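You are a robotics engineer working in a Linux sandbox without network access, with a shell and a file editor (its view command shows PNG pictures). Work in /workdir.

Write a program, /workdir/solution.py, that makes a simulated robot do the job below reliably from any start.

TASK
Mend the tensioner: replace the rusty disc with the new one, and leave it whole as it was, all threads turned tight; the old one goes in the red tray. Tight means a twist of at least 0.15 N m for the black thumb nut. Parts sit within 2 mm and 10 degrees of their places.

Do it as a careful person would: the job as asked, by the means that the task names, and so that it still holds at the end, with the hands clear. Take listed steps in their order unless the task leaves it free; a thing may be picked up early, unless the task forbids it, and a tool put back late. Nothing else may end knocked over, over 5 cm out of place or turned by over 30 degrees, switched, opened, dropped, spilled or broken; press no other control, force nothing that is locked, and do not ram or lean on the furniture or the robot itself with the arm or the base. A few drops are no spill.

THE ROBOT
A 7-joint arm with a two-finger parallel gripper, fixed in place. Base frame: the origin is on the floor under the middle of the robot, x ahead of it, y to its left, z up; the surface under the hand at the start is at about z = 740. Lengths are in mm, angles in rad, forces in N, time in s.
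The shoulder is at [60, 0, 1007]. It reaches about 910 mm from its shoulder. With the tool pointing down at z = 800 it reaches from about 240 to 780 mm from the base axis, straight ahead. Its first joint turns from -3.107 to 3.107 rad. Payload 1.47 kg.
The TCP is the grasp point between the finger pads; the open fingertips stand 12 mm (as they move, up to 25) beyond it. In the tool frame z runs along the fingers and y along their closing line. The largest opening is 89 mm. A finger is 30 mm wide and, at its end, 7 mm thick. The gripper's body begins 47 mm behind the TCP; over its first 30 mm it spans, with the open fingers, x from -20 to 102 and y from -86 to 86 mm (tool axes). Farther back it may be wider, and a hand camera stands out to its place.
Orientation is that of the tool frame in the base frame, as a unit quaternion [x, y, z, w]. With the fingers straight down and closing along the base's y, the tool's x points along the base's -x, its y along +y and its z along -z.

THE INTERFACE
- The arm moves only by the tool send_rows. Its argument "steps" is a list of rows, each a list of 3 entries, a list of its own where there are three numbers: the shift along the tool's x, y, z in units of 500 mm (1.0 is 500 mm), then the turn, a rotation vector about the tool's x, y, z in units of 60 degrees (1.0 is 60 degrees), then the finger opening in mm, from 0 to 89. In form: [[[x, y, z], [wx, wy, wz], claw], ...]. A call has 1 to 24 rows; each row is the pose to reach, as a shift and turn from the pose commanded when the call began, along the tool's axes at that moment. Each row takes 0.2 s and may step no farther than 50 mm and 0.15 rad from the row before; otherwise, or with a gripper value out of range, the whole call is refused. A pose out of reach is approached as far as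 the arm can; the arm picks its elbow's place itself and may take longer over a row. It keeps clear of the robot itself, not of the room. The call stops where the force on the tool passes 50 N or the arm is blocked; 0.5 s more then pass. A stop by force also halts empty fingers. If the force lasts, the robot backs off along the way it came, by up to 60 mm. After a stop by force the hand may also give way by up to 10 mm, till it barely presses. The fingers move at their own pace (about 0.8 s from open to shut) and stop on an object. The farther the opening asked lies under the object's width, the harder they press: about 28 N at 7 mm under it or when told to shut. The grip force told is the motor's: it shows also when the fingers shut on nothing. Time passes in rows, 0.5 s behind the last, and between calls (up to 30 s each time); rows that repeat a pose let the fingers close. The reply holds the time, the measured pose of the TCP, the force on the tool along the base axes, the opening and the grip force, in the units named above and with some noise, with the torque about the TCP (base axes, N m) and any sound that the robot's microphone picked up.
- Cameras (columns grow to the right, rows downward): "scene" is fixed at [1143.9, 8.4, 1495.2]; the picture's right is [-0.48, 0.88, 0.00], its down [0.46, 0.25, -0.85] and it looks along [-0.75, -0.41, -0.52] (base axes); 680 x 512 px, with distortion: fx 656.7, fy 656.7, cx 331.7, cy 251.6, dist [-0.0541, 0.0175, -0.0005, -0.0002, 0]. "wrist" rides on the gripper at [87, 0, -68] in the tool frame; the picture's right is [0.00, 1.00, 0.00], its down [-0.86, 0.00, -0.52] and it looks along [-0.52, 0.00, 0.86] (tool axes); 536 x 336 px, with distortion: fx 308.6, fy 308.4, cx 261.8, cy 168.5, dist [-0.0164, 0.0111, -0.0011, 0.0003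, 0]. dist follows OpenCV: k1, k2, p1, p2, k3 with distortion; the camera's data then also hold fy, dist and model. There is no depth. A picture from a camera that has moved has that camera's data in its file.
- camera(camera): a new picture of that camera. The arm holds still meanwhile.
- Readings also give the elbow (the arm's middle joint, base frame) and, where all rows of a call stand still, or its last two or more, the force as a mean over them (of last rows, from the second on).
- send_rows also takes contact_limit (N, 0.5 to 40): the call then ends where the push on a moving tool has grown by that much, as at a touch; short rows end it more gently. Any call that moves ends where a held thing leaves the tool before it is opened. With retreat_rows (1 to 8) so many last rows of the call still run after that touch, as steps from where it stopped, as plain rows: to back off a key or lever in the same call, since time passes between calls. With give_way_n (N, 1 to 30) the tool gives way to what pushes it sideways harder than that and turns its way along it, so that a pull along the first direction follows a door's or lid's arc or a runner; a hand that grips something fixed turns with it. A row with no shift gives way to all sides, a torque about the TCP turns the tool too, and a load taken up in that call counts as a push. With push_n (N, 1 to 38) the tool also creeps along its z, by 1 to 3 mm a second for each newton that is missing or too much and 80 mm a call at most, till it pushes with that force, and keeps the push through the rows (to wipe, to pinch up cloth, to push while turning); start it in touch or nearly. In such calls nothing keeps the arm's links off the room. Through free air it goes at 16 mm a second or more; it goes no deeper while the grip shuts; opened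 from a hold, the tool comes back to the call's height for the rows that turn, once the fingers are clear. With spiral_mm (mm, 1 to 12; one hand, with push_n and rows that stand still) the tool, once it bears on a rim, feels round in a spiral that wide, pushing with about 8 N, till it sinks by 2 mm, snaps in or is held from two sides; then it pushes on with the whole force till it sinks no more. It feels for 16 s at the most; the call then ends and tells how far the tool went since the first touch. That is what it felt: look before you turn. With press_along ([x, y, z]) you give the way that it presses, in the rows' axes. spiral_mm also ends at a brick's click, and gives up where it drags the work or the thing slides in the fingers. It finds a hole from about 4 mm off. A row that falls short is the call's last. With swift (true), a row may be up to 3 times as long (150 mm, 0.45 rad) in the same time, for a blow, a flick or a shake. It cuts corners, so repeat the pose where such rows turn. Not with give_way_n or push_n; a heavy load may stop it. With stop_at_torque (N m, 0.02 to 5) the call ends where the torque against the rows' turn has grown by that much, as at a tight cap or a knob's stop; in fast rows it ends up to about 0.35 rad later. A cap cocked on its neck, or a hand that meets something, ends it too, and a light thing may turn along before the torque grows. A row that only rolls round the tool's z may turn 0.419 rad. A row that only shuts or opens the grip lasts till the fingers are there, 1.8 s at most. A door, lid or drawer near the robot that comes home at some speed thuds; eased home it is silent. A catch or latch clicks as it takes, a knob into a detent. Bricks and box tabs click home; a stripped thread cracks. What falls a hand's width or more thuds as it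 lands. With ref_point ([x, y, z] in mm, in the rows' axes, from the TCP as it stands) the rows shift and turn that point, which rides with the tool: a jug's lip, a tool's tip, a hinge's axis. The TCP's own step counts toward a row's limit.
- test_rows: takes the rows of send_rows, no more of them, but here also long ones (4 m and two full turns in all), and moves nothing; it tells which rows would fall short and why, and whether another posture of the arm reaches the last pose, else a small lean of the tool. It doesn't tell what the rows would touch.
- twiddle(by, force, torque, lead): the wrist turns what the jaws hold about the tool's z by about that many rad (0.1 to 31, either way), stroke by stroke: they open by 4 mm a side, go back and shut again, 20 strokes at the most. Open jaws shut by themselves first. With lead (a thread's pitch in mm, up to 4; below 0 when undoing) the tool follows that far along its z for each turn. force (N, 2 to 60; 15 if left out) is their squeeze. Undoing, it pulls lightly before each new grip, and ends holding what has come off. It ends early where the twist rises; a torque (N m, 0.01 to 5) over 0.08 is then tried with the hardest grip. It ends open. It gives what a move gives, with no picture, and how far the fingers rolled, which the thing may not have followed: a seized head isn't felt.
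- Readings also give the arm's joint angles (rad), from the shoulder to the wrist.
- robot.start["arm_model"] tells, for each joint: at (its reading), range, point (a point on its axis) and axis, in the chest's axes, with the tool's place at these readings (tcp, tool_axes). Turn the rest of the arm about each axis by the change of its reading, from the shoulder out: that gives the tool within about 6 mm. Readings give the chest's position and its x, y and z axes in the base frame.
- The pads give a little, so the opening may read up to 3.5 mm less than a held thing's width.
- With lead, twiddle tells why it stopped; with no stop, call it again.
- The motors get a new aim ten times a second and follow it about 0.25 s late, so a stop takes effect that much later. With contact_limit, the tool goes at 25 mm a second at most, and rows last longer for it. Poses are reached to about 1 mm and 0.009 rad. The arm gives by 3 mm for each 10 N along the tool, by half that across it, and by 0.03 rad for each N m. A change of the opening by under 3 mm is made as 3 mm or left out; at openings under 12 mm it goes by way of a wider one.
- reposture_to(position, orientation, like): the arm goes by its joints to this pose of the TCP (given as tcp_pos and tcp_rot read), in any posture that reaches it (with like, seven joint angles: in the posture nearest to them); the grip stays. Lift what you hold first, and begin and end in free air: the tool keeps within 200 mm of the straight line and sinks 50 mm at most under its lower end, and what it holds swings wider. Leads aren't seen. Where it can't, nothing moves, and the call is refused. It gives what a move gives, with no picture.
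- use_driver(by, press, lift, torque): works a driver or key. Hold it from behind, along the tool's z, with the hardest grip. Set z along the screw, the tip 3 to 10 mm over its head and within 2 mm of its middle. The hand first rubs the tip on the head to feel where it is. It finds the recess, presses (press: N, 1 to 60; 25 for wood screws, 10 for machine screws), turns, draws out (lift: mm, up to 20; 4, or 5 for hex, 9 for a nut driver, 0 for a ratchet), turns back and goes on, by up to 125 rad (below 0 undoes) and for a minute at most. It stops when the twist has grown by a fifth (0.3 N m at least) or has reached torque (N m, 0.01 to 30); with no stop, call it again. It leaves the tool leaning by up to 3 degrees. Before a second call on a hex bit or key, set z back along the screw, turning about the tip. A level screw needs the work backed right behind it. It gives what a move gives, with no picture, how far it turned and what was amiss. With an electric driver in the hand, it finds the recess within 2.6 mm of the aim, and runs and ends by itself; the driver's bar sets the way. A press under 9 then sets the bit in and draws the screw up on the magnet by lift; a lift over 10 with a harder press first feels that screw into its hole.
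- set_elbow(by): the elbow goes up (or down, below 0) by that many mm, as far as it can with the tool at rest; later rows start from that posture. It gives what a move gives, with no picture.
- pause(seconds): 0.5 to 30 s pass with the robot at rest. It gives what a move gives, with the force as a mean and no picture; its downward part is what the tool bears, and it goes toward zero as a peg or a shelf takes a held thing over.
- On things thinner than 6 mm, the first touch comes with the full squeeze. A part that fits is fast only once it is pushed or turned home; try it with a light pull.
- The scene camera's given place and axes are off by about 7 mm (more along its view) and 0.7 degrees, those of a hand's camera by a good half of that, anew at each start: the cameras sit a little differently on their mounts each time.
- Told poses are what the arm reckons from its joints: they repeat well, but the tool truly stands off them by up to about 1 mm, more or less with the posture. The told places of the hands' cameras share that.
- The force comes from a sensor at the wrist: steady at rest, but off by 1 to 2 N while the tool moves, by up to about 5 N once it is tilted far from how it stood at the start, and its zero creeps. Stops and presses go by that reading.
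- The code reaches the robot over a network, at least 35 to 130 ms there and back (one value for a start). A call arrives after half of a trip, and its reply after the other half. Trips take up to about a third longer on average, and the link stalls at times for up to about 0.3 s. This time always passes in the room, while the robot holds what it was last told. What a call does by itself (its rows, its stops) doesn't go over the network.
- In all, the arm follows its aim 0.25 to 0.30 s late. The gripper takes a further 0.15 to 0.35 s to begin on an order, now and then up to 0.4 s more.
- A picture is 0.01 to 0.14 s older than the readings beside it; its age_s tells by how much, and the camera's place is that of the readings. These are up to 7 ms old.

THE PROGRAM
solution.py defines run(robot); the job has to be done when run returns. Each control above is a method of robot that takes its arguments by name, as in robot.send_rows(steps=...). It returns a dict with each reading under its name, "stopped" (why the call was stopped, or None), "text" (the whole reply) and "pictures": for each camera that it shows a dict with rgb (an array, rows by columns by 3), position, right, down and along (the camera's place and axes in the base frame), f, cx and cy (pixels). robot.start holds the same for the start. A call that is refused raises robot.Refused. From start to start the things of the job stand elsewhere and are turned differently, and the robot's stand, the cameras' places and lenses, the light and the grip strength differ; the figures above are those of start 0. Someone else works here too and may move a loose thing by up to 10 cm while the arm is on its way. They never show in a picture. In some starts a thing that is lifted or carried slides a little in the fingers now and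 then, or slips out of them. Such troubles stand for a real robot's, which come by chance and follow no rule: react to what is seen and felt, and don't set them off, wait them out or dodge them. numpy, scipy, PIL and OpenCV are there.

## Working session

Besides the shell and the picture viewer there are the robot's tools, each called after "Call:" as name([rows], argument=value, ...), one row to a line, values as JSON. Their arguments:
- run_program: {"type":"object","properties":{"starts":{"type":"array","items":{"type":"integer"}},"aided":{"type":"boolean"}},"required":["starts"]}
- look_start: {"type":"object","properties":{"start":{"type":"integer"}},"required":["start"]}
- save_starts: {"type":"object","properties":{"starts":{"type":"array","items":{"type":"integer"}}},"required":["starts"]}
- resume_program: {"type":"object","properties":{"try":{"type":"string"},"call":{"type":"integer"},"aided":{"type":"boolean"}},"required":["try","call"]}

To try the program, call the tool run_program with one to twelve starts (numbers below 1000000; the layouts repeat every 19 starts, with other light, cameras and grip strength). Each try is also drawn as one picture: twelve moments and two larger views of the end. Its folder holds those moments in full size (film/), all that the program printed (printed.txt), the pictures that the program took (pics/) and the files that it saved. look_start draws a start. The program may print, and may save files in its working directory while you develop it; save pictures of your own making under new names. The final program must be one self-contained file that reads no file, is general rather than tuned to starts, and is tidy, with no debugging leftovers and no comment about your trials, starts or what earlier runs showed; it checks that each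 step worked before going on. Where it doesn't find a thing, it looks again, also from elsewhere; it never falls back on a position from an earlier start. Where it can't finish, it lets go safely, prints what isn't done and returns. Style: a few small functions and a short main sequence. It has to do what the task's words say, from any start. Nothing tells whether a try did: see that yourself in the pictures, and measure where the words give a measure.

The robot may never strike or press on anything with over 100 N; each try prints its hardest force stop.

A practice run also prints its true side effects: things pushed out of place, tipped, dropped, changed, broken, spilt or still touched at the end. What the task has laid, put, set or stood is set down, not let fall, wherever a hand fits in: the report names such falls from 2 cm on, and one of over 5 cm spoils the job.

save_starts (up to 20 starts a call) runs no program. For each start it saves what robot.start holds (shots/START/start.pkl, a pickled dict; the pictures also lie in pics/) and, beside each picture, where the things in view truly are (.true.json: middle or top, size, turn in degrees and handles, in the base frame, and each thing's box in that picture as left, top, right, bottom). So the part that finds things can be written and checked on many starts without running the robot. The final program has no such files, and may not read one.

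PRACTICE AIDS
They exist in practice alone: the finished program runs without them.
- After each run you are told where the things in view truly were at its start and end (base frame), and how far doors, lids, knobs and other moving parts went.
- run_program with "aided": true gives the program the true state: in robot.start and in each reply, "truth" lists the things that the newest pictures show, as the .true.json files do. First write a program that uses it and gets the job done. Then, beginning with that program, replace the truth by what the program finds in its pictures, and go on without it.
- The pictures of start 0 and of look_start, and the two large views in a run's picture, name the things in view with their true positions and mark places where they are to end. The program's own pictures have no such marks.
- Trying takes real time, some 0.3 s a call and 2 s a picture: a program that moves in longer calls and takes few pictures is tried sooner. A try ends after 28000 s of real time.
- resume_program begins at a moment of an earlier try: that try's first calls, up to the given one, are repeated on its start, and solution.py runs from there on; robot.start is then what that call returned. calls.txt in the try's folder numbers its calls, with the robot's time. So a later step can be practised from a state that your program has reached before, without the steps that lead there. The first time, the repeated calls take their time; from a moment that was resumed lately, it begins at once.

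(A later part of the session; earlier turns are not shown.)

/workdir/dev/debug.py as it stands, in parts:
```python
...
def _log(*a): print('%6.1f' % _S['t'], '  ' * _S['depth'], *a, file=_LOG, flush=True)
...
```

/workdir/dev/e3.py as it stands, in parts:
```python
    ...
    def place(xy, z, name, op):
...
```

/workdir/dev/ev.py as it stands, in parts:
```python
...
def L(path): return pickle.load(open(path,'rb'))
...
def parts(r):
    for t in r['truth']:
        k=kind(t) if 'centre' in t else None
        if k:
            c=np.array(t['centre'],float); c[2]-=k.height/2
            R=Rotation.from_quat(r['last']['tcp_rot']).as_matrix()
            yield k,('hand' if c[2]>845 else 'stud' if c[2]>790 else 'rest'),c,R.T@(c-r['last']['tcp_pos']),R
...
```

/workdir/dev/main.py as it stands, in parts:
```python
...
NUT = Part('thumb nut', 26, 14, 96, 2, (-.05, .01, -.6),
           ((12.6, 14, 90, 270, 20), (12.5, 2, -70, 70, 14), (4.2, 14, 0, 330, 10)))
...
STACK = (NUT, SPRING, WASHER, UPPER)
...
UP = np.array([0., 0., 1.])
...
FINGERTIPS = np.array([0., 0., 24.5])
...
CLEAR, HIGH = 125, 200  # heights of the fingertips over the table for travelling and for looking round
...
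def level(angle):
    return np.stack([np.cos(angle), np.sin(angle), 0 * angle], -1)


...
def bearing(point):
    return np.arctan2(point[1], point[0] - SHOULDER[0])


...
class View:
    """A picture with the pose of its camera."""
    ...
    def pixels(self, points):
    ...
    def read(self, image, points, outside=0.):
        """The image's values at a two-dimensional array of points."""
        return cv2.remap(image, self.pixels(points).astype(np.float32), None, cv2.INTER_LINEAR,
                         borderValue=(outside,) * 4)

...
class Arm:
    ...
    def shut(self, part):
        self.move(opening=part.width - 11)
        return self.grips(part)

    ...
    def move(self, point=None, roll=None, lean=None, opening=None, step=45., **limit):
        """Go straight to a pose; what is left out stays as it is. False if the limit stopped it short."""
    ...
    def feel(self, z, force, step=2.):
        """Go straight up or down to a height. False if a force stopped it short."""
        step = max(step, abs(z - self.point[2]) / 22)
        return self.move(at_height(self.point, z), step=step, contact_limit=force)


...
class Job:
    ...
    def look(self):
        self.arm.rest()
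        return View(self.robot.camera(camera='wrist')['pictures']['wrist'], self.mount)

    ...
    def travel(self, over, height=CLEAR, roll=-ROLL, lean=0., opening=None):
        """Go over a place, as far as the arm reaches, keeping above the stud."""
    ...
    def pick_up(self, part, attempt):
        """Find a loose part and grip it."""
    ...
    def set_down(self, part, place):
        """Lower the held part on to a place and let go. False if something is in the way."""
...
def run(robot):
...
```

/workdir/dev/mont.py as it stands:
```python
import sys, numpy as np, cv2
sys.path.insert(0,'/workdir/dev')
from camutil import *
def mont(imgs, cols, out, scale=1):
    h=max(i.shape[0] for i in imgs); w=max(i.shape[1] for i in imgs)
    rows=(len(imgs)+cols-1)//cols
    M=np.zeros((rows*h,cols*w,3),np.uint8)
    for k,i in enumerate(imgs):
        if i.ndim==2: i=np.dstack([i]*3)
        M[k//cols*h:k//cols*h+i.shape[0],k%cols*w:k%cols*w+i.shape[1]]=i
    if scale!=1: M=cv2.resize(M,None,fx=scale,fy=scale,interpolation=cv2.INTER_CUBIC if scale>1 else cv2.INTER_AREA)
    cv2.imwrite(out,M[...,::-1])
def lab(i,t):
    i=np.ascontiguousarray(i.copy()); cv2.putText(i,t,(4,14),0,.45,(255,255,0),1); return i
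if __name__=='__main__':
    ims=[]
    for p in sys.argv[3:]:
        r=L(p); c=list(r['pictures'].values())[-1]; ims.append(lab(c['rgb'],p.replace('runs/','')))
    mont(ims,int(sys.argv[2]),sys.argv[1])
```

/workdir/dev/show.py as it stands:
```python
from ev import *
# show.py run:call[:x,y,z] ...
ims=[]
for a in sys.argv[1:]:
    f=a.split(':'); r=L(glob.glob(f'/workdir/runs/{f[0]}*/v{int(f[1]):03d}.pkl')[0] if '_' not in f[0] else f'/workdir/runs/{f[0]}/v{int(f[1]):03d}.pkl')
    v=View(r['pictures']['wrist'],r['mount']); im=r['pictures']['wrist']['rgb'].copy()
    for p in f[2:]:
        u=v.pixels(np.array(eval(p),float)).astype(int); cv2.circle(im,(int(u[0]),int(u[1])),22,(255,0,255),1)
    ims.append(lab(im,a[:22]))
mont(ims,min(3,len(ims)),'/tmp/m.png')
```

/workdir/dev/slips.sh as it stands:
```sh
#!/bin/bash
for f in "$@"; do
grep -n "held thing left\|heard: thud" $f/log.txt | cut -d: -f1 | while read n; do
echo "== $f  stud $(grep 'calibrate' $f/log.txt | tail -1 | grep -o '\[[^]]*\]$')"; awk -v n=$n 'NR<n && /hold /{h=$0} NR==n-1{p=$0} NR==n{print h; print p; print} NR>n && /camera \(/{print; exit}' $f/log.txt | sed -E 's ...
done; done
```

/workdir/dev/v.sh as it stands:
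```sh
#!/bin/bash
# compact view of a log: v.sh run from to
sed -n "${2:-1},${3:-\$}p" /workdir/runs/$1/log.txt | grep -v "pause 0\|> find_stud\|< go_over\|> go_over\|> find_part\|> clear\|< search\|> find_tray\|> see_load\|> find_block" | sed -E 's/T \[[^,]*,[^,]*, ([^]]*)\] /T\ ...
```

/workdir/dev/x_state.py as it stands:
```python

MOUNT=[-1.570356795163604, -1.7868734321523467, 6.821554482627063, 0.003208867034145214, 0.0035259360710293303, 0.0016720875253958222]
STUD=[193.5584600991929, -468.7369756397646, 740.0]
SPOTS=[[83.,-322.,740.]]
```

Call:
run_program(starts=[46,55,56,57,58,59,60,61,62,63,64,65], aided=true)

```text
start 46: the program ran to its end; ended at 516 s after 343 calls; force stops 0; side effects: none; picture: runs/018_start46/film.png
truly, at the start (base frame, mm): green service block middle [488.0, 252.0, 791.0], turned -121.0 degrees; disc middle [580.0, 421.0, 760.0], turned 99.0 degrees; disc middle [488.0, 252.0, 804.0], turned -121.0 degrees; brass pressure washer middle [488.0, 252.0, 810.0], turned -121.0 degrees; cone spring middle [488.0, 252.0, 822.0], turned -121.0 degrees; black thumb nut middle [488.0, 252.0, 837.0], turned -121.0 degrees; rusty disc middle [488.0, 252.0, 800.0], turned -121.0 degrees; red tray top [616.0, 63.0, 744.0], turned -74.0 degrees; peg board middle [600.0, 485.0, 752.0], turned -81.0 degrees
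truly, at the end (base frame, mm): green service block middle [489.0, 252.0, 791.0], turned -121.0 degrees; disc middle [489.0, 252.0, 800.0], turned 139.0 degrees; disc middle [488.0, 252.0, 804.0], turned -121.0 degrees; brass pressure washer middle [489.0, 252.0, 810.0], turned -151.0 degrees; cone spring middle [489.0, 251.0, 822.0], turned -120.0 degrees; black thumb nut middle [489.0, 252.0, 837.0], turned -36.0 degrees; rusty disc middle [618.0, 62.0, 746.0], turned -142.0 degrees; red tray top [616.0, 63.0, 744.0], turned -74.0 degrees; red tray middle [616.0, 63.0, 751.0], turned -74.0 degrees; peg board middle [600.0, 485.0, 752.0], turned -81.0 degrees

start 55: the program ran to its end; ended at 624 s after 388 calls; force stops 0; side effects: none; picture: runs/018_start55/film.png
truly, at the start (base frame, mm): green service block middle [412.0, 356.0, 791.0], turned -86.0 degrees; disc middle [493.0, 478.0, 760.0], turned 120.0 degrees; disc middle [412.0, 356.0, 804.0], turned -86.0 degrees; brass pressure washer middle [412.0, 356.0, 810.0], turned -86.0 degrees; cone spring middle [412.0, 356.0, 822.0], turned -86.0 degrees; black thumb nut middle [412.0, 356.0, 837.0], turned -86.0 degrees; rusty disc middle [412.0, 356.0, 800.0], turned -86.0 degrees; red tray top [514.0, 111.0, 744.0], turned -112.0 degrees; red tray middle [514.0, 111.0, 751.0], turned -112.0 degrees; yellow t-shirt middle [622.0, -144.0, 748.0], its own corners (two of the hem, then the upper outer ends) [[688.0, -23.0, 742.0], [681.0, -24.0, 756.0], [759.0, -124.0, 749.0], [768.0, -135.0, 750.0]], the middle of its top edge [526.0, -47.0, 763.0], 32% lying open
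truly, at the end (base frame, mm): green service block middle [412.0, 356.0, 791.0], turned -86.0 degrees; disc middle [411.0, 356.0, 800.0], turned 153.0 degrees; disc middle [411.0, 356.0, 804.0], turned -99.0 degrees; brass pressure washer middle [412.0, 356.0, 810.0], turned -99.0 degrees; cone spring middle [412.0, 355.0, 822.0], turned -104.0 degrees; black thumb nut middle [411.0, 356.0, 837.0], turned -72.0 degrees; rusty disc middle [515.0, 111.0, 746.0], turned -117.0 degrees; red tray top [514.0, 111.0, 744.0], turned -112.0 degrees; red tray middle [514.0, 111.0, 751.0], turned -112.0 degrees; peg board middle [488.0, 545.0, 752.0], turned -60.0 degrees
Stopped: the thumb nut does not come to bear. Not done: run it down, tighten it, check the height of the stack.

start 56: the program ran to its end; ended at 510 s after 339 calls; force stops 0; side effects: none; picture: runs/018_start56/film.png
truly, at the start (base frame, mm): green service block middle [478.0, 151.0, 791.0], turned -81.0 degrees; disc middle [568.0, 330.0, 760.0], turned 90.0 degrees; disc middle [478.0, 151.0, 804.0], turned -81.0 degrees; brass pressure washer middle [478.0, 151.0, 810.0], turned -81.0 degrees; cone spring middle [478.0, 151.0, 822.0], turned -81.0 degrees; black thumb nut middle [478.0, 151.0, 837.0], turned -81.0 degrees; rusty disc middle [478.0, 151.0, 800.0], turned -81.0 degrees; red tray top [532.0, -36.0, 744.0], turned -74.0 degrees; peg board middle [598.0, 391.0, 752.0], turned -90.0 degrees; red tray middle [532.0, -36.0, 751.0], turned -74.0 degrees; tensioner leaflet middle [838.0, 184.0, 873.0], turned -103.0 degrees
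truly, at the end (base frame, mm): green service block middle [478.0, 151.0, 791.0], turned -81.0 degrees; disc middle [478.0, 151.0, 800.0], turned -19.0 degrees; disc middle [478.0, 151.0, 804.0], turned -81.0 degrees; brass pressure washer middle [478.0, 151.0, 810.0], turned -81.0 degrees; cone spring middle [478.0, 151.0, 822.0], turned -64.0 degrees; black thumb nut middle [478.0, 151.0, 837.0], turned 151.0 degrees; rusty disc middle [538.0, -36.0, 746.0], turned -104.0 degrees; red tray top [533.0, -36.0, 744.0], turned -74.0 degrees; red tray middle [533.0, -36.0, 751.0], turned -74.0 degrees; peg board middle [598.0, 391.0, 752.0], turned -90.0 degrees

start 57: the program ran to its end; ended at 521 s after 336 calls; force stops 0; side effects: none; picture: runs/018_start57/film.png
truly, at the start (base frame, mm): green service block middle [277.0, -511.0, 791.0], turned 143.0 degrees; disc middle [422.0, -419.0, 760.0], turned 8.0 degrees; disc middle [277.0, -511.0, 804.0], turned 143.0 degrees; brass pressure washer middle [277.0, -511.0, 810.0], turned 143.0 degrees; cone spring middle [277.0, -511.0, 822.0], turned 143.0 degrees; black thumb nut middle [277.0, -511.0, 837.0], turned 143.0 degrees; rusty disc middle [277.0, -511.0, 800.0], turned 143.0 degrees; red tray top [94.0, -430.0, 744.0], turned 146.0 degrees; peg board middle [486.0, -440.0, 752.0], turned -172.0 degrees; red tray middle [94.0, -430.0, 751.0], turned 146.0 degrees
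truly, at the end (base frame, mm): green service block middle [277.0, -511.0, 791.0], turned 143.0 degrees; disc middle [277.0, -511.0, 800.0], turned 39.0 degrees; disc middle [277.0, -511.0, 804.0], turned 144.0 degrees; brass pressure washer middle [277.0, -511.0, 810.0], turned 143.0 degrees; cone spring middle [277.0, -511.0, 822.0], turned 143.0 degrees; black thumb nut middle [277.0, -511.0, 837.0], turned -36.0 degrees; rusty disc middle [94.0, -431.0, 746.0], turned 125.0 degrees; red tray top [94.0, -430.0, 744.0], turned 146.0 degrees; red tray middle [94.0, -430.0, 751.0], turned 146.0 degrees; peg board middle [486.0, -440.0, 752.0], turned -172.0 degrees; tensioner leaflet middle [291.0, -760.0, 873.0], turned 162.0 degrees

start 58: the program ran to its end; ended at 513 s after 340 calls; force stops 0; side effects: none; picture: runs/018_start58/film.png
truly, at the start (base frame, mm): green service block middle [473.0, 326.0, 791.0], turned -64.0 degrees; disc middle [598.0, 466.0, 760.0], turned 87.0 degrees; disc middle [473.0, 326.0, 804.0], turned -64.0 degrees; brass pressure washer middle [473.0, 326.0, 810.0], turned -64.0 degrees; cone spring middle [473.0, 326.0, 822.0], turned -64.0 degrees; black thumb nut middle [473.0, 326.0, 837.0], turned -64.0 degrees; rusty disc middle [473.0, 326.0, 800.0], turned -64.0 degrees; red tray top [574.0, 166.0, 744.0], turned -115.0 degrees; red tray middle [574.0, 166.0, 751.0], turned -115.0 degrees; peg board middle [631.0, 524.0, 752.0], turned -93.0 degrees
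truly, at the end (base frame, mm): green service block middle [473.0, 326.0, 791.0], turned -64.0 degrees; disc middle [474.0, 326.0, 800.0], turned 40.0 degrees; disc middle [473.0, 326.0, 804.0], turned -64.0 degrees; brass pressure washer middle [473.0, 327.0, 810.0], turned -64.0 degrees; cone spring middle [473.0, 326.0, 822.0], turned -65.0 degrees; black thumb nut middle [473.0, 326.0, 837.0], turned 150.0 degrees; rusty disc middle [574.0, 165.0, 746.0], turned -85.0 degrees; red tray top [574.0, 166.0, 744.0], turned -115.0 degrees; red tray middle [574.0, 166.0, 751.0], turned -115.0 degrees; peg board middle [631.0, 524.0, 752.0], turned -93.0 degrees

start 59: the program ran to its end; ended at 521 s after 343 calls; force stops 0; side effects: none; picture: runs/018_start59/film.png
truly, at the start (base frame, mm): green service block middle [476.0, 396.0, 791.0], turned -139.0 degrees; disc middle [551.0, 517.0, 760.0], turned 102.0 degrees; disc middle [476.0, 396.0, 804.0], turned -139.0 degrees; brass pressure washer middle [476.0, 396.0, 810.0], turned -139.0 degrees; cone spring middle [476.0, 396.0, 822.0], turned -139.0 degrees; black thumb nut middle [476.0, 396.0, 837.0], turned -139.0 degrees; rusty disc middle [476.0, 396.0, 800.0], turned -139.0 degrees; red tray top [541.0, 176.0, 744.0], turned -53.0 degrees
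truly, at the end (base frame, mm): green service block middle [476.0, 396.0, 791.0], turned -139.0 degrees; disc middle [476.0, 395.0, 800.0], turned 54.0 degrees; disc middle [476.0, 396.0, 804.0], turned -140.0 degrees; brass pressure washer middle [476.0, 395.0, 810.0], turned 173.0 degrees; cone spring middle [476.0, 396.0, 822.0], turned -140.0 degrees; black thumb nut middle [476.0, 396.0, 837.0], turned 40.0 degrees; rusty disc middle [542.0, 174.0, 746.0], turned -162.0 degrees; red tray top [541.0, 176.0, 744.0], turned -53.0 degrees; red tray middle [541.0, 176.0, 751.0], turned -53.0 degrees; peg board middle [568.0, 583.0, 752.0], turned -78.0 degrees

start 60: the program ran to its end; ended at 544 s after 349 calls; force stops 0; side effects: none; picture: runs/018_start60/film.png
truly, at the start (base frame, mm): green service block middle [655.0, 317.0, 791.0], turned -103.0 degrees; disc middle [677.0, 439.0, 760.0], turned 94.0 degrees; disc middle [655.0, 317.0, 804.0], turned -103.0 degrees; brass pressure washer middle [655.0, 317.0, 810.0], turned -103.0 degrees; cone spring middle [655.0, 317.0, 822.0], turned -103.0 degrees; black thumb nut middle [655.0, 317.0, 837.0], turned -103.0 degrees; rusty disc middle [655.0, 317.0, 800.0], turned -103.0 degrees; red tray top [648.0, 98.0, 744.0], turned -95.0 degrees; red tray middle [648.0, 98.0, 751.0], turned -95.0 degrees
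truly, at the end (base frame, mm): green service block middle [655.0, 317.0, 791.0], turned -103.0 degrees; disc middle [656.0, 318.0, 800.0], turned 86.0 degrees; disc middle [655.0, 318.0, 804.0], turned -102.0 degrees; brass pressure washer middle [655.0, 318.0, 810.0], turned -102.0 degrees; cone spring middle [655.0, 318.0, 822.0], turned -103.0 degrees; black thumb nut middle [655.0, 317.0, 837.0], turned 79.0 degrees; rusty disc middle [650.0, 98.0, 746.0], turned -120.0 degrees; red tray top [648.0, 98.0, 744.0], turned -95.0 degrees; red tray middle [648.0, 98.0, 751.0], turned -95.0 degrees; peg board middle [702.0, 501.0, 752.0], turned -86.0 degrees; tensioner leaflet middle [910.0, 235.0, 873.0], turned -93.0 degrees

start 61: the program ran to its end; ended at 527 s after 348 calls; force stops 0; side effects: none; picture: runs/018_start61/film.png
truly, at the start (base frame, mm): green service block middle [221.0, -504.0, 791.0], turned -174.0 degrees; disc middle [388.0, -473.0, 760.0], turned 0.0 degrees; disc middle [221.0, -504.0, 804.0], turned -174.0 degrees; brass pressure washer middle [221.0, -504.0, 810.0], turned -174.0 degrees; cone spring middle [221.0, -504.0, 822.0], turned -174.0 degrees; black thumb nut middle [221.0, -504.0, 837.0], turned -174.0 degrees; rusty disc middle [221.0, -504.0, 800.0], turned -174.0 degrees; red tray top [66.0, -425.0, 744.0], turned 162.0 degrees; red tray middle [66.0, -425.0, 751.0], turned 162.0 degrees; tensioner leaflet middle [281.0, -739.0, 873.0], turned 170.0 degrees; yellow t-shirt middle [-244.0, -572.0, 748.0], its own corners (two of the hem, then the upper outer ends) [[-123.0, -638.0, 742.0], [-125.0, -631.0, 756.0], [-225.0, -709.0, 749.0], [-235.0, -718.0, 750.0]], the middle of its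 top edge [-147.0, -476.0, 763.0], 32% lying open
truly, at the end (base frame, mm): green service block middle [221.0, -504.0, 791.0], turned -174.0 degrees; disc middle [221.0, -504.0, 800.0], turned 32.0 degrees; disc middle [221.0, -503.0, 804.0], turned -173.0 degrees; brass pressure washer middle [221.0, -504.0, 810.0], turned -168.0 degrees; cone spring middle [221.0, -504.0, 822.0], turned -147.0 degrees; black thumb nut middle [221.0, -504.0, 837.0], turned 39.0 degrees; rusty disc middle [64.0, -425.0, 746.0], turned 170.0 degrees; red tray top [66.0, -425.0, 744.0], turned 162.0 degrees; red tray middle [66.0, -425.0, 751.0], turned 162.0 degrees; peg board middle [447.0, -503.0, 752.0], turned 180.0 degrees; tensioner leaflet middle [281.0, -739.0, 873.0], turned 170.0 degrees

start 62: the program ran to its end; ended at 513 s after 349 calls; force stops 0; side effects: none; picture: runs/018_start62/film.png
truly, at the start (base frame, mm): green service block middle [502.0, 175.0, 791.0], turned -66.0 degrees; disc middle [472.0, 316.0, 760.0], turned 89.0 degrees; disc middle [502.0, 175.0, 804.0], turned -66.0 degrees; brass pressure washer middle [502.0, 175.0, 810.0], turned -66.0 degrees; cone spring middle [502.0, 175.0, 822.0], turned -66.0 degrees; black thumb nut middle [502.0, 175.0, 837.0], turned -66.0 degrees; rusty disc middle [502.0, 175.0, 800.0], turned -66.0 degrees; red tray top [524.0, -9.0, 744.0], turned -98.0 degrees; red tray middle [524.0, -9.0, 751.0], turned -98.0 degrees; tensioner leaflet middle [775.0, 228.0, 873.0], turned -108.0 degrees; yellow t-shirt middle [622.0, -294.0, 748.0], its own corners (two of the hem, then the upper outer ends) [[688.0, -173.0, 742.0], [681.0, -174.0, 756.0], [759.0, -274.0, 749.0],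 [768.0, -285.0, 750.0]], the middle of its top edge [526.0, -197.0, 763.0], 32% lying open; peg board middle [503.0, 375.0, 752.0], turned -91.0 degrees
truly, at the end (base frame, mm): green service block middle [502.0, 175.0, 791.0], turned -66.0 degrees; disc middle [502.0, 175.0, 800.0], turned 143.0 degrees; disc middle [502.0, 176.0, 804.0], turned -67.0 degrees; brass pressure washer middle [501.0, 175.0, 810.0], turned -34.0 degrees; cone spring middle [501.0, 175.0, 822.0], turned -58.0 degrees; black thumb nut middle [502.0, 175.0, 837.0], turned -173.0 degrees; rusty disc middle [527.0, -11.0, 746.0], turned -92.0 degrees; red tray top [524.0, -9.0, 744.0], turned -98.0 degrees; red tray middle [524.0, -9.0, 751.0], turned -98.0 degrees; peg board middle [503.0, 375.0, 752.0], turned -91.0 degrees; tensioner leaflet middle [775.0, 228.0, 873.0], turned -108.0 degrees

start 63: the program ran to its end; ended at 501 s after 336 calls; force stops 0; side effects: none; picture: runs/018_start63/film.png
truly, at the start (base frame, mm): green service block middle [556.0, 282.0, 791.0], turned -138.0 degrees; disc middle [463.0, 423.0, 760.0], turned 101.0 degrees; disc middle [556.0, 282.0, 804.0], turned -138.0 degrees; brass pressure washer middle [556.0, 282.0, 810.0], turned -138.0 degrees; cone spring middle [556.0, 282.0, 822.0], turned -138.0 degrees; black thumb nut middle [556.0, 282.0, 837.0], turned -138.0 degrees; rusty disc middle [556.0, 282.0, 800.0], turned -138.0 degrees; red tray top [521.0, 124.0, 744.0], turned -71.0 degrees; red tray middle [521.0, 124.0, 751.0], turned -71.0 degrees; tensioner leaflet middle [795.0, 254.0, 873.0], turned -84.0 degrees; peg board middle [481.0, 488.0, 752.0], turned -79.0 degrees
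truly, at the end (base frame, mm): green service block middle [556.0, 281.0, 791.0], turned -138.0 degrees; disc middle [556.0, 281.0, 800.0], turned 133.0 degrees; disc middle [556.0, 282.0, 804.0], turned -139.0 degrees; brass pressure washer middle [556.0, 281.0, 810.0], turned -139.0 degrees; cone spring middle [556.0, 281.0, 822.0], turned -138.0 degrees; black thumb nut middle [556.0, 281.0, 837.0], turned 46.0 degrees; rusty disc middle [521.0, 123.0, 746.0], turned -152.0 degrees; red tray top [521.0, 124.0, 744.0], turned -71.0 degrees; red tray middle [521.0, 124.0, 751.0], turned -71.0 degrees; peg board middle [481.0, 488.0, 752.0], turned -79.0 degrees; tensioner leaflet middle [795.0, 254.0, 873.0], turned -84.0 degrees

start 64: the program ran to its end; ended at 557 s after 346 calls; force stops 0; side effects: none; picture: runs/018_start64/film.png
truly, at the start (base frame, mm): green service block middle [623.0, 146.0, 791.0], turned -104.0 degrees; disc middle [531.0, 345.0, 760.0], turned 69.0 degrees; disc middle [623.0, 146.0, 804.0], turned -104.0 degrees; brass pressure washer middle [623.0, 146.0, 810.0], turned -104.0 degrees; cone spring middle [623.0, 146.0, 822.0], turned -104.0 degrees; black thumb nut middle [623.0, 146.0, 837.0], turned -104.0 degrees; rusty disc middle [623.0, 146.0, 800.0], turned -104.0 degrees; red tray top [551.0, -34.0, 744.0], turned -69.0 degrees; red tray middle [551.0, -34.0, 751.0], turned -69.0 degrees; peg board middle [581.0, 391.0, 752.0], turned -111.0 degrees
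truly, at the end (base frame, mm): green service block middle [622.0, 146.0, 791.0], turned -104.0 degrees; disc middle [622.0, 146.0, 800.0], turned 130.0 degrees; disc middle [622.0, 147.0, 804.0], turned -103.0 degrees; brass pressure washer middle [622.0, 146.0, 810.0], turned -71.0 degrees; cone spring middle [622.0, 146.0, 822.0], turned -104.0 degrees; black thumb nut middle [622.0, 146.0, 837.0], turned 113.0 degrees; rusty disc middle [552.0, -36.0, 746.0], turned -121.0 degrees; red tray top [551.0, -34.0, 744.0], turned -69.0 degrees; red tray middle [551.0, -34.0, 751.0], turned -69.0 degrees; tensioner leaflet middle [827.0, 69.0, 873.0], turned -87.0 degrees; peg board middle [580.0, 391.0, 752.0], turned -111.0 degrees

start 65: the program ran to its end; ended at 520 s after 341 calls; force stops 0; side effects: none; picture: runs/018_start65/film.png
truly, at the start (base frame, mm): green service block middle [488.0, 252.0, 791.0], turned -121.0 degrees; disc middle [580.0, 421.0, 760.0], turned 99.0 degrees; disc middle [488.0, 252.0, 804.0], turned -121.0 degrees; brass pressure washer middle [488.0, 252.0, 810.0], turned -121.0 degrees; cone spring middle [488.0, 252.0, 822.0], turned -121.0 degrees; black thumb nut middle [488.0, 252.0, 837.0], turned -121.0 degrees; rusty disc middle [488.0, 252.0, 800.0], turned -121.0 degrees; red tray top [616.0, 63.0, 744.0], turned -74.0 degrees; red tray middle [616.0, 63.0, 751.0], turned -74.0 degrees
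truly, at the end (base frame, mm): green service block middle [489.0, 252.0, 791.0], turned -121.0 degrees; disc middle [489.0, 252.0, 800.0], turned 139.0 degrees; disc middle [488.0, 253.0, 804.0], turned -120.0 degrees; brass pressure washer middle [489.0, 252.0, 810.0], turned -121.0 degrees; cone spring middle [489.0, 252.0, 822.0], turned -167.0 degrees; black thumb nut middle [489.0, 252.0, 837.0], turned -38.0 degrees; rusty disc middle [617.0, 62.0, 746.0], turned -145.0 degrees; red tray top [616.0, 63.0, 744.0], turned -74.0 degrees; red tray middle [616.0, 63.0, 751.0], turned -74.0 degrees; peg board middle [600.0, 485.0, 752.0], turned -81.0 degrees
```

```bash
cd /workdir; grep -n "^ *[0-9.]* *!" runs/018_*/log.txt | sed -E 's/ +/ /g' | cut -c1-150; dev/slips.sh runs/018_*; n=$(grep -n "> start_thread" runs/018_start55/log.txt | tail -1 | cut -d: -f1); W=150 dev/v.sh 018_start55 $n | grep -v "regrip" | awk 'NR<45 || /send_ 1[0-9]|stop_at| 12 /' | head -75
```

```text
runs/018_start55/log.txt:167: 158.2 ! set_down Missed the cone spring has slipped
runs/018_start55/log.txt:168: 158.2 ! park Missed the cone spring has slipped
runs/018_start55/log.txt:491: 411.3 ! go_over_stud Missed the thumb nut has slipped
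runs/018_start55/log.txt:492: 411.3 ! put_on Missed the thumb nut has slipped
runs/018_start55/log.txt:493: 411.3 ! start_thread Missed the thumb nut has slipped
runs/018_start55/log.txt:662: 616.3 ! run_nut_down Unfinished the thumb nut does not come to bear
runs/018_start61/log.txt:410: 346.6 ! pick_up Missed 
runs/018_start62/log.txt:410: 333.4 ! pick_up Missed 
== runs/018_start55  stud [410.5 355.9 739.3]
 152.7 hold cone spring [410.5 356. 813.3] offset [-0.1 -0.5 26.1]
 156.2 #102 send_ 2 p [410.4 355.7 890.8] w 19.1 
 158.2 #103 send_ 6 p [353.8 233.2 890.3] w 8.1 stopped in row 6
 162.3 #107 camera ('cone ', [352.0, 229.0, 748.0], 0)
== runs/018_start55  stud [410.5 355.9 739.3]
 406.3 hold thumb nut [304.1 275.4 739.3] offset [-0.3 -0.2 26. ]
 409.6 > go_over_stud -2.30 0.00
 411.3 #269 send_ 5 p [304.1 275.6 890.3] w 14.5 stopped in row 5
 415.2 #273 camera ('black', [254.0, 276.0, 747.0], 180, 44)
 435.5 > start_thread thumb nut
 435.5 > put_on thumb nut
 437.1 #287 5 p [250.6 276.5 890.1] F [-0.6 0.2 -0.5] T0.01 w 26.1 
 440.1 #288 8 p [409.9 355.7 889.6] F [-0.8 -0.3 -0.5] T0.01 w 26.1 
 441.2 #290 camera ('black', [413.0, 355.0, 872.0], 180, 51)
 441.2 inhand black [-2.8 -0.4 -1.1] tilt 180
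 441.2 < find_stud [410.6 356. 739.3] 
 441.2 hold thumb nut [411.5 355.6 861.9] offset [-1.5 0.1 27.7]
 441.2 > slide_on thumb nut [0. 0. 0.]
 442.5 #291 2 p [408. 355.6 871.8] F [-0.3 -0.1 -0.3] T0.02 w 26.1 
 444.5 #292 7 c5 p [408.3 355.7 858.7] F [-0.4 0.1 -0.4] T0.01 w 26.1 
 444.5 < slide_on True 
 445.9 #293 1 p [408.3 355.7 858.7] F [-0.3 0.1 -0.3] T0.02 w 36.8 
 447.1 #294 2 p [408.4 355.9 888.3] F [-0.2 0. -0.3] T0.01 w 36.8 
 447.9 #295 1 p [409.5 356.1 888.5] F [-0.4 0.1 -0.1] T0.01 w 36.8 
 449.1 #297 camera ('black', [412.0, 355.0, 837.0], 180, 51)
 449.1 < find_stud [410.5 355.8 739.3] 
 450.1 #298 1 p [409.4 356.1 888.5] F [-0.5 0.1 -0.1] T0.01 w 36.8 
 451.1 #299 2 p [409.6 355.8 862.1] F [-0.6 -0.1 -0.1] T0.01 w 36.8 
 451.9 #300 1 p [409.5 355.6 862.1] F [-0.6 0.1 -0.1] T0.01 w 36.8 
 453.4 #301 1 p [409.7 355.7 862.4] F [-0.8 0.1 0.7] T0.01 w 26.1 
 454.2 #302 1 p [409.9 356. 862.3] F [-1.9 -0.8 5.6] T0.01 w 26.1 
 457.3 #303 12 p [411. 354.8 862.3] F [ 1.8 -1.3 4.2] T0.02 w 26.1 
 457.3 > pull_nut 94
 459.4 #304 9 c4 p [410.9 354.4 863.7] F [ 1.9 -0.5 0.4] T0.01 w 26.1 STOP7
 459.4 < pull_nut False 
 459.4 > run_nut_down 
 460.7 #305 1 p [409.7 355.2 863.5] F [ 0.1 -0.1 0. ] T0.02 w 36.8 
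 461.5 #306 1 p [409.8 355.2 860.4] F [-0.4 -0.1 0.1] T0.01 w 36.8 
 464.6 #307 12 p [409.9 355.5 860.5] F [-0.7 -0.3 -0.6] T0.02 w 36.8 
 466.0 #308 1 p [409.8 355.6 860.8] F [-0.5 -0.1 -0.1] T0.01 w 25.5 
 469.1 #309 12 stop_at=0.1 p [410.7 355. 860.8] F [ 2.3 -1.4 1.1] T0.0 w 25.5 
 470.3 #310 1 p [409.9 355.9 859.5] F [ 0.2 -0.7 0.3] T0.0 w 36.8 
 471.2 #311 1 p [410. 355.9 859.7] F [-0.6 0.1 -0.3] T0.01 w 36.8 
 474.2 #312 12 p [409.1 355.4 859.8] F [-0.9 0.2 -0.4] T0.01 w 36.8 
 475.7 #313 1 p [410.3 355.6 860. ] F [-0.4 0.3 0.4] T0.01 w 26.1 
 478.7 #314 12 stop_at=0.1 p [410.9 355.6 859.9] F [ 1.5 -1.3 2.1] T0.01 w 26.1 
 480.0 #315 1 p [409.9 355.3 858.9] F [ 0.7 -0.3 1. ] T0.01 w 36.8 
 480.9 #316 1 p [410.1 355.4 859.1] F [-0.3 -0.1 0.1] T0.01 w 36.8 
 483.9 #317 12 p [410.1 355.6 859.4] F [-0.3 -0.1 -0.1] T0.01 w 36.8 
 485.4 #318 1 p [409.8 355.5 859.4] F [-0.4 -0.1 0.1] T0.01 w 26.1 
 488.4 #319 12 stop_at=0.1 p [411. 354.6 859.2] F [ 1.5 -1.2 1.6] T0.02 w 26.1 
 489.7 #320 1 p [410. 355.8 858.3] F [ 0.1 -0.6 0.8] T0.02 w 36.8 
 490.5 #321 1 p [410.1 355.9 858.5] F [-0.5 0.1 -0.1] T0.02 w 36.8 
 493.6 #322 12 p [410. 355.4 858.7] F [-0.5 -0.2 0. ] T0.01 w 36.8 
 498.0 #324 12 stop_at=0.1 p [411.1 355.1 858.7] F [ 0.9 -1.9 2. ] T0.02 w 26.1 
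 503.2 #327 12 p [409.9 355.5 858.2] F [-0.1 -0.7 -0.3] T0.02 w 36.8 
 508.1 #329 12 stop_at=0.1 p [411.1 354.6 857.7] F [ 1.9 -0.6 0.1] T0.01 w 26.1 
 513.5 #332 12 p [409.9 355.6 857. ] F [-0.5 0. 0. ] T0.02 w 36.8 
 518.4 #334 12 stop_at=0.1 p [410.9 355.1 857. ] F [ 1. -1.5 1.7] T0.01 w 26.1 
 523.9 #337 12 p [409.4 355.6 856. ] F [-0.5 -0.1 -0.2] T0.02 w 36.8 
 528.4 #339 12 stop_at=0.1 p [411. 354.6 856.2] F [ 2.4 -1.1 0.1] T0.02 w 26.1 
 533.9 #342 12 p [409.7 356.5 856.1] F [-0.7 0. -0.1] T0.01 w 36.8 
 538.4 #344 12 stop_at=0.1 p [410.9 354.9 856. ] F [ 1.7 -1.5 0.4] T0.01 w 25.5 
 543.6 #347 12 p [410.1 355.1 855.2] F [-0.7 -0.1 -0.2] T0.01 w 36.8 
 548.1 #349 12 stop_at=0.1 p [411. 355.2 855.5] F [ 1.3 -0.8 0. ] T0.02 w 26.1 
 553.2 #352 12 p [409.9 355. 855.1] F [-0.7 -0.3 -0.4] T0.02 w 36.8 
 557.5 #354 12 stop_at=0.1 p [411.1 355.3 855.7] F [ 2. -0.5 -0.3] T0.01 w 25.5 
 562.8 #357 12 p [409.8 355.6 855.6] F [-0.7 0.1 -0.4] T0.02 w 36.8 
 567.3 #359 12 stop_at=0.1 p [410.9 355.1 855.8] F [ 1.2 -1.5 -0.4] T0.02 w 26.1 
 572.4 #362 12 p [409.4 355.5 855. ] F [-1. 0. -0.1] T0.02 w 36.8 
 576.7 #364 12 stop_at=0.1 p [410.8 354.9 855.9] F [ 1. -1.5 0.2] T0.02 w 26.1 
 582.0 #367 12 p [409.4 355.8 855.9] F [-0.9 0.6 -0.3] T0.02 w 36.8 
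 586.6 #369 12 stop_at=0.1 p [411. 354.4 856.1] F [ 1.1 -1.1 0. ] T0.01 w 26.1 
 592.1 #372 12 p [409.6 355.9 855.7] F [-0.9 -0.1 -0.3] T0.02 w 36.8 
 596.6 #374 12 stop_at=0.1 p [411. 355.1 855.9] F [ 1.2 -1.5 0.7] T0.01 w 25.5 
 601.9 #377 12 p [409.1 355.2 855.3] F [-0.6 0.3 -0.1] T0.02 w 36.8 
 606.4 #379 12 stop_at=0.1 p [410.8 355. 856. ] F [ 1.7 -1.3 0.8] T0.02 w 26.1 
 611.7 #382 12 p [410. 355.8 856.1] F [-0.8 0.6 -0.2] T0.01 w 36.8 
 616.3 #384 12 stop_at=0.1 p [410.9 355.3 855.6] F [ 1.9 -1.3 -0.1] T0.02 w 25.5 
 621.8 #387 12 p [409.6 355.5 888.1] F [-1.1 0.2 -0.1] T0.03 w 40.0 
```

```bash
cd /workdir; for s in 46 56 57 58 59 60; do n=$(grep -n "> run_nut_down" runs/018_start$s/log.txt | tail -1 | cut -d: -f1); W=150 dev/v.sh 018_start$s $((n-6)) $n | grep "#"; echo; done; n=$(grep -n "> pull_nut" runs/018_start56/log.txt | head -1 | cut -d: -f1);  dev/v.sh 018_start56 $((n-2)) $((n+25)); grep -A12 "^.*#291" runs/018_start56/log.txt | head -0; python dev/show.py 018_start55:273:[254,276,747] 018_start55:$(awk '/> pick_up thumb nut 1/,/hold thumb/' runs/018_start55/log.txt | grep -o "#[0-9]* camera" | tail -1 | tr -dc 0-9) 018_start55:290 018_start55:297 018_start56:$(grep -B1 "inhand black" runs/018_start56/log.txt | grep -o "#[0-9]*" | tr -d '#' | head -1)
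```

```text
 404.6 #272 1 p [489.7 251.6 863.4] F [-0.2 0.5 0.4] T0.0 w 26.1 
 405.4 #273 1 p [489.7 251.6 863.4] F [-2.1 -0.5 4.6] T0.01 w 26.1 
 408.5 #274 12 p [488.7 253.2 862.4] F [-2.5 2.2 4.3] T-0.01 w 26.1 
 409.9 #275 9 c4 p [488.7 253.2 862.4] F [0.4 3.3 0.2] T-0.02 w 26.1 STOP4

 401.2 #270 1 p [479.1 150.3 862.3] F [-0.3 -0.8 0.9] T0.02 w 26.0 
 402.0 #271 1 p [479.1 150.3 862.3] F [-2.5 -1.5 4.8] T0.03 w 26.0 
 405.0 #272 12 p [478.7 151.5 861.6] F [-2.2 0.2 3.2] T0.02 w 26.0 
 406.6 #273 9 c4 p [478.7 151.5 861.6] F [-2. 1.6 0.7] T0.02 w 26.0 STOP5

 410.3 #267 1 p [ 276.4 -510.8 862.4] F [ 0.7 -0.7 -0.2] T0.01 w 25.9 
 411.2 #268 1 p [ 276.4 -510.8 862.4] F [0.2 1.3 3.4] T0.01 w 25.9 
 414.2 #269 12 p [ 276.6 -510.5 861.7] F [0.7 0.6 2.1] T0.02 w 25.9 
 415.8 #270 9 c4 p [ 276.6 -510.5 861.7] F [ 0.6 -0.1 0.1] T0.01 w 25.9 STOP5

 401.4 #272 1 p [474.5 325.9 862.6] F [-0.6 0.1 -0.5] T0.01 w 26.0 
 402.2 #273 1 p [474.5 325.9 862.6] F [-2.3 -1.1 3.5] T0.03 w 26.0 
 405.3 #274 12 p [473.7 327. 861.6] F [-2.7 2.3 1.4] T0.01 w 26.0 
 406.6 #275 9 c4 p [473.6 327. 861.6] F [-0.4 2.6 -0.5] T0.01 w 26.0 STOP4

 409.8 #274 1 p [475.2 396. 862.7] F [0.7 1.2 0.2] T0.04 w 25.5 
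 410.6 #275 1 p [475.2 396. 862.7] F [-0.9 1.1 3.4] T0.03 w 25.5 
 413.6 #276 12 p [475.5 395.7 862.2] F [-1.8 -0.1 4.7] T0.03 w 25.5 
 415.3 #277 9 c4 p [475.4 395.7 862.2] F [-0.3 0.8 0.1] T0.0 w 25.5 STOP6

 428.2 #278 1 p [655.2 317.2 862.8] F [-0.8 -0.7 0.1] T-0.01 w 25.8 
 429.0 #279 1 p [655.2 317.2 862.8] F [-3.1 -3.2 2.9] T0.0 w 25.8 
 432.1 #280 12 p [655.1 317.3 861.9] F [-3.9 -1.9 1.5] T0.01 w 25.8 
 433.9 #281 9 c4 p [655.1 317.4 861.9] F [-2. -0.7 -0.5] T-0.01 w 25.8 STOP6

 100.2 #73 1 p [478. 150.2 861. ] F [-0.9 0.1 0.5] T0.0 w 26.0 
 103.2 #74 12 p [477.8 150.8 861.8] F [-2.1 1.4 0.9] T-0.01 w 26.0 
 103.2 > pull_nut 95.12
 104.5 #75 9 c4 p [477.8 150.7 861.8] F [-0.3 0.7 0.3] T0.02 w 26.0 STOP4
 104.5 < pull_nut False 
 104.5 > regrip_nut 95.12 2.30
 105.7 #76 1 p [478.7 149.9 861.7] F [-0.4 0.2 0.2] T0.01 w 36.9 
 106.5 #77 1 p [478.6 149.9 861.6] F [ 0.1 -0.3 0.2] T0.01 w 36.9 
 109.6 #78 12 p [478.7 150.3 861.9] F [ 0. -0.4 0.4] T0.01 w 36.9 
 111.0 #79 1 p [478.2 150.4 861.8] F [-0.7 -0.2 0.6] T0.04 w 25.6 
 114.0 #80 12 p [478.1 150.7 862.7] F [-2.7 1.3 1.2] T0.0 w 25.6 
 114.0 > pull_nut 95.86
 115.2 #81 9 c4 p [478.2 150.7 862.7] F [-0.8 0.5 0.2] T0.04 w 25.6 STOP3
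 115.2 < pull_nut False 
 115.2 > regrip_nut 95.86 2.30
 116.4 #82 1 p [478.6 149.8 862.6] F [-0.1 -0.1 0.1] T0.02 w 36.9 
 117.2 #83 1 p [478.6 149.8 862.7] F [ 0.2 -0.2 0.2] T0.02 w 36.9 
 120.2 #84 12 p [478.2 150.2 862.5] F [ 0.3 -0.2 0.3] T0.01 w 36.9 
 121.4 #85 1 p [478.2 150.4 862.5] F [-0.2 -0.1 0.5] T0.0 w 26.0 
 124.4 #86 12 p [478.3 150.3 863.4] F [-1.8 1.6 0.1] T0.01 w 26.0 
 124.4 > pull_nut 96.59
 126.8 #87 9 c4 p [478.6 150.1 872.7] F [-0.1 0. 0.1] T0.01 w 26.0 
 126.8 hold thumb nut [478.7 150.1 846. ] offset [-0.1 -0.1 26.7]
 126.8 < pull_nut True 
 126.8 > bring thumb nut
 126.8 > park thumb nut
 126.8 > set_down thumb nut [355.7 123.1 740.4]
 127.7 #88 2 p [478.8 149.5 892.3] F [ 0.1 -0.1 0.2] T0.01 w 26.0 
```

View /tmp/m.png

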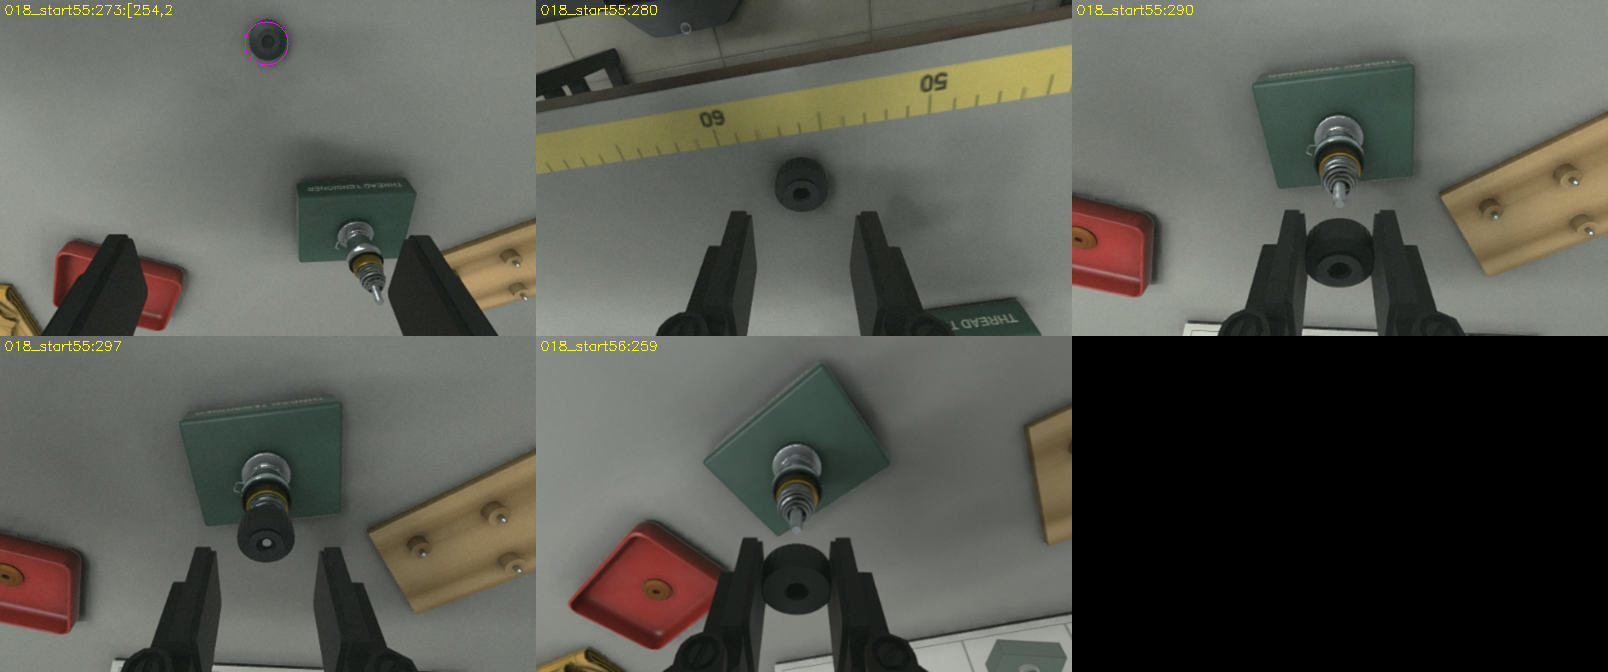

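```bash
cd /workdir/dev; cat > t_zoom.py <<'E'
from ev import *
ims=[]
def crop(run,n,part,half=48,k=4):
    r=L(f'/workdir/runs/{run}/v{n:03d}.pkl'); v=View(r['pictures']['wrist'],r['mount'])
    for kk,w,c,rel,R in parts(r):
        if kk is part:
            u=v.pixels(c+part.height/2*UP); x,y=int(u[0]),int(u[1]); im=cv2.copyMakeBorder(r['pictures']['wrist']['rgb'],60,60,60,60,0)
            cr=cv2.resize(im[y+60-half:y+60+half,x+60-half:x+60+half],None,fx=k,fy=k,interpolation=cv2.INTER_CUBIC)
            ims.append(lab((255*(cr/255.)**.6).astype(np.uint8),f'{run[4:]}:{n} {w}'))
import re
L55=open('/workdir/runs/018_start55/log.txt').read()
a=L55.split('> pick_up thumb nut 0')[1]
ns=[int(x) for x in re.findall(r'#(\d+) camera',a)]
print(ns)
for n in ns[:7]: crop('018_start55',n,NUT)
crop('018_start46',int(re.findall(r'#(\d+) camera[^\n]*\n[^\n]*inhand black',open('/workdir/runs/018_start46/log.txt').read())[0]),NUT)
mont(ims,4,'/tmp/m.png')
E
python t_zoom.py
```

```text
[258, 262, 273, 276, 280, 290, 297]
```

View /tmp/m.png

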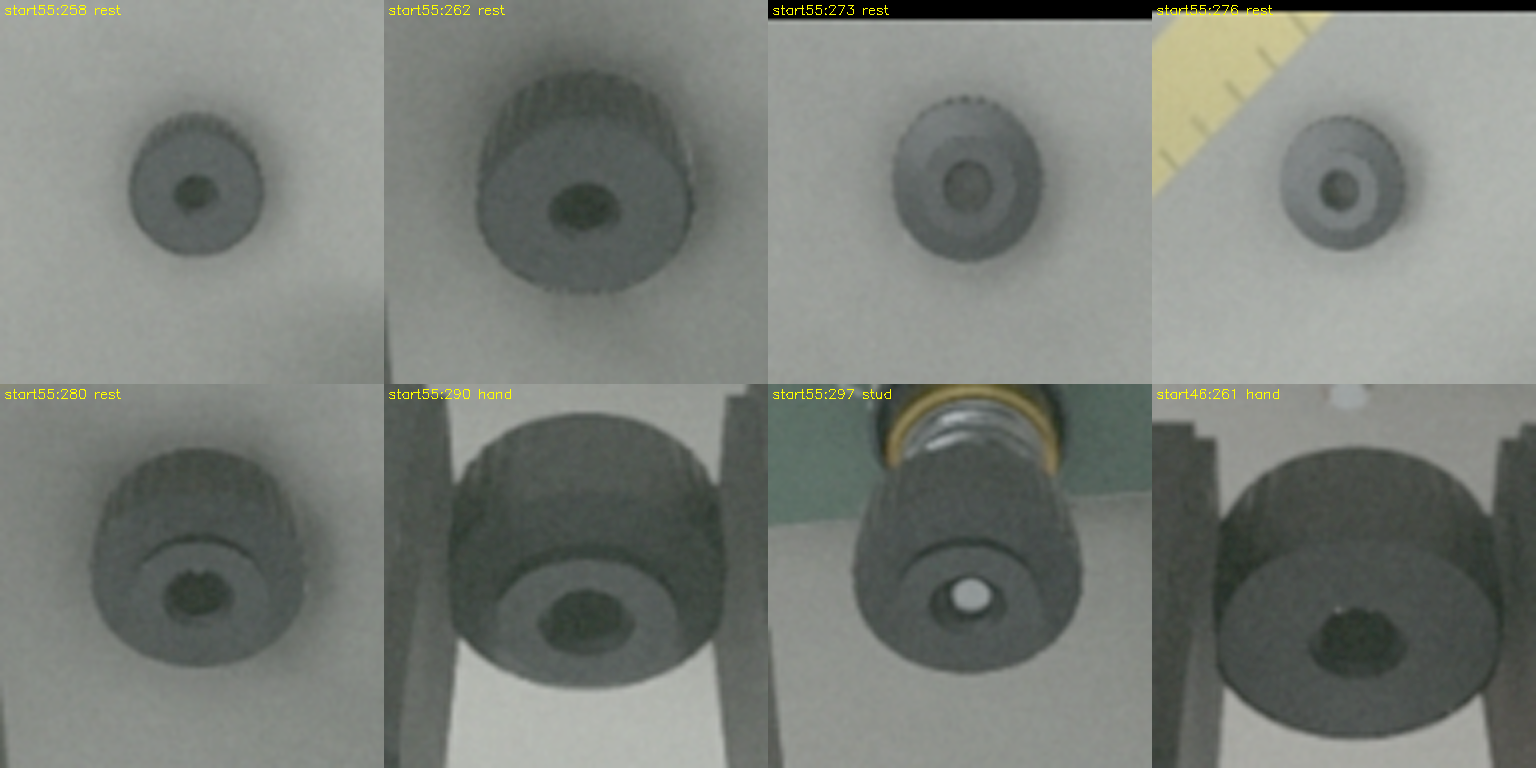

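```bash
cd /workdir; grep -n "< parking_spots" runs/018_start56/log.txt | cut -c1-330; n=$(grep -n "> bring new disc" runs/018_start56/log.txt | cut -d: -f1); dev/v.sh 018_start56 $((n-8)) $((n+2)); grep "> set_down" runs/018_start56/log.txt; python - <<'E'
import pickle,glob
d=pickle.load(open(glob.glob('/workdir/shots/*/start.pkl')[0],'rb'))
for j in d['arm_model']['joints'] if 'joints' in d['arm_model'] else d['arm_model']: print(j)
E
```

```text
50:  31.7    < parking_spots ([355.7 123.1 740.4],[382.7  63.1 740.4],[352.7 186.1 740.4],[382.7   0.1 740.4],[376.7 246.1 740.4],[436.7 270.1 740.4],[376.7 -62.9 740.4],[352.7 306.1 740.4]) cpu 0.1
 225.2 #151 8 c3 p [537.8 -36.7 769.2] F [ 0.2 -0.4 1.3] T0.01 w 28.1 STOP4
 226.6 #152 1 p [537.8 -36.7 769.2] F [ 0.2 -0.5 0.7] T0.01 w 38.8 
 228.9 #153 9 p [538. -36.7 889.7] F [ 0.4 -0.4 0.3] T0.01 w 38.8 
 228.9 < set_down True 
 230.0 #155 camera ('rusty', [538.0, -36.0, 746.0], 0)
 230.0 < find_part [538.1 -36.3 744.4] 
 230.0 > bring new disc
 230.0 > pick_up new disc 0
 230.0 > locate new disc [569.7 330.3 758.4] ()
 126.8      > set_down thumb nut [355.7 123.1 740.4]
 147.8      > set_down cone spring [382.7  63.1 740.4]
 169.1      > set_down brass washer [352.7 186.1 740.4]
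 192.7      > set_down upper disc [382.7   0.1 740.4]
 219.9      > set_down rusty disc [537.7 -37.2 744.4]
at
range
point
axis
slides
tcp
tool_axes
```

```bash
cd /workdir/dev; cat > mkstate.py <<'E'
import pickle,sys,re
run,n=sys.argv[1],int(sys.argv[2])
r=pickle.load(open(f'/workdir/runs/{run}/v{n:03d}.pkl','rb'))
l=[l for l in open(f'/workdir/runs/{run}/log.txt') if '< parking_spots' in l][0]
spots=[[float(x) for x in m.split()] for m in re.findall(r'\[([^\]]*)\]',l)]
open('/workdir/dev/x_state.py','w').write(f"\nMOUNT={r['mount'].tolist()}\nSTUD={r['stud'].tolist()}\nSPOTS={spots}\n"+'''
def _state(job):
    job.mount = np.array(MOUNT); job.stud = np.array(STUD); job.spots = [np.array(s) for s in SPOTS]
    job.fitted = set()
''')
E
python mkstate.py 018_start56 155; cat > x_tip.py <<'E'

BACK, FORTH = np.radians(68), np.radians(36)
def tip(job, part, place, roll):
    arm = job.arm
    job.travel(place, CLEAR, roll, 0, part.width + 11)
    arm.offset = FINGERTIPS - [15, 0, 0]
    corner = place + 3 * level(bearing(place) - roll)
    arm.move(corner + 60 * UP, step=25)
    arm.move(lean=BACK)
    arm.feel(place[2] + 8, 3, step=4)
    job.look()
    arm.feel(place[2] - 5, 3, step=1.5)
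    _log('corner at', arm.point)
    arm.move(arm.point + .7 * UP)
    arm.shut(part)
    job.look()
    arm.move(corner + 60 * UP, step=15)
    arm.move(lean=0.)
    arm.move(roll=-roll)
    arm.move(lean=-FORTH)
    arm.feel(place[2] + 28, 3, step=4)
    job.look()
    arm.feel(place[2], 3, step=1.5)
    _log('corner at', arm.point)
    job.look()
    arm.move(opening=part.width + 11)
    job.look()
    arm.move(corner + 60 * UP, step=15)
    arm.move(lean=0.)
    job.look()
    arm.offset = FINGERTIPS
def _run(robot):
    job = Job(robot); _state(job); arm = job.arm
    for part, spot in zip(STACK, job.spots): job.places[part] = spot
    spot = job.spots[6]
    for part in (NUT,):
        job.pick_up(part, 0); job.set_down(part, spot)
        tip(job, part, job.places[part], -np.pi / 2)
E
cat main.py debug.py x_state.py x_tip.py > ../solution.py
```

```text
(no output)
```

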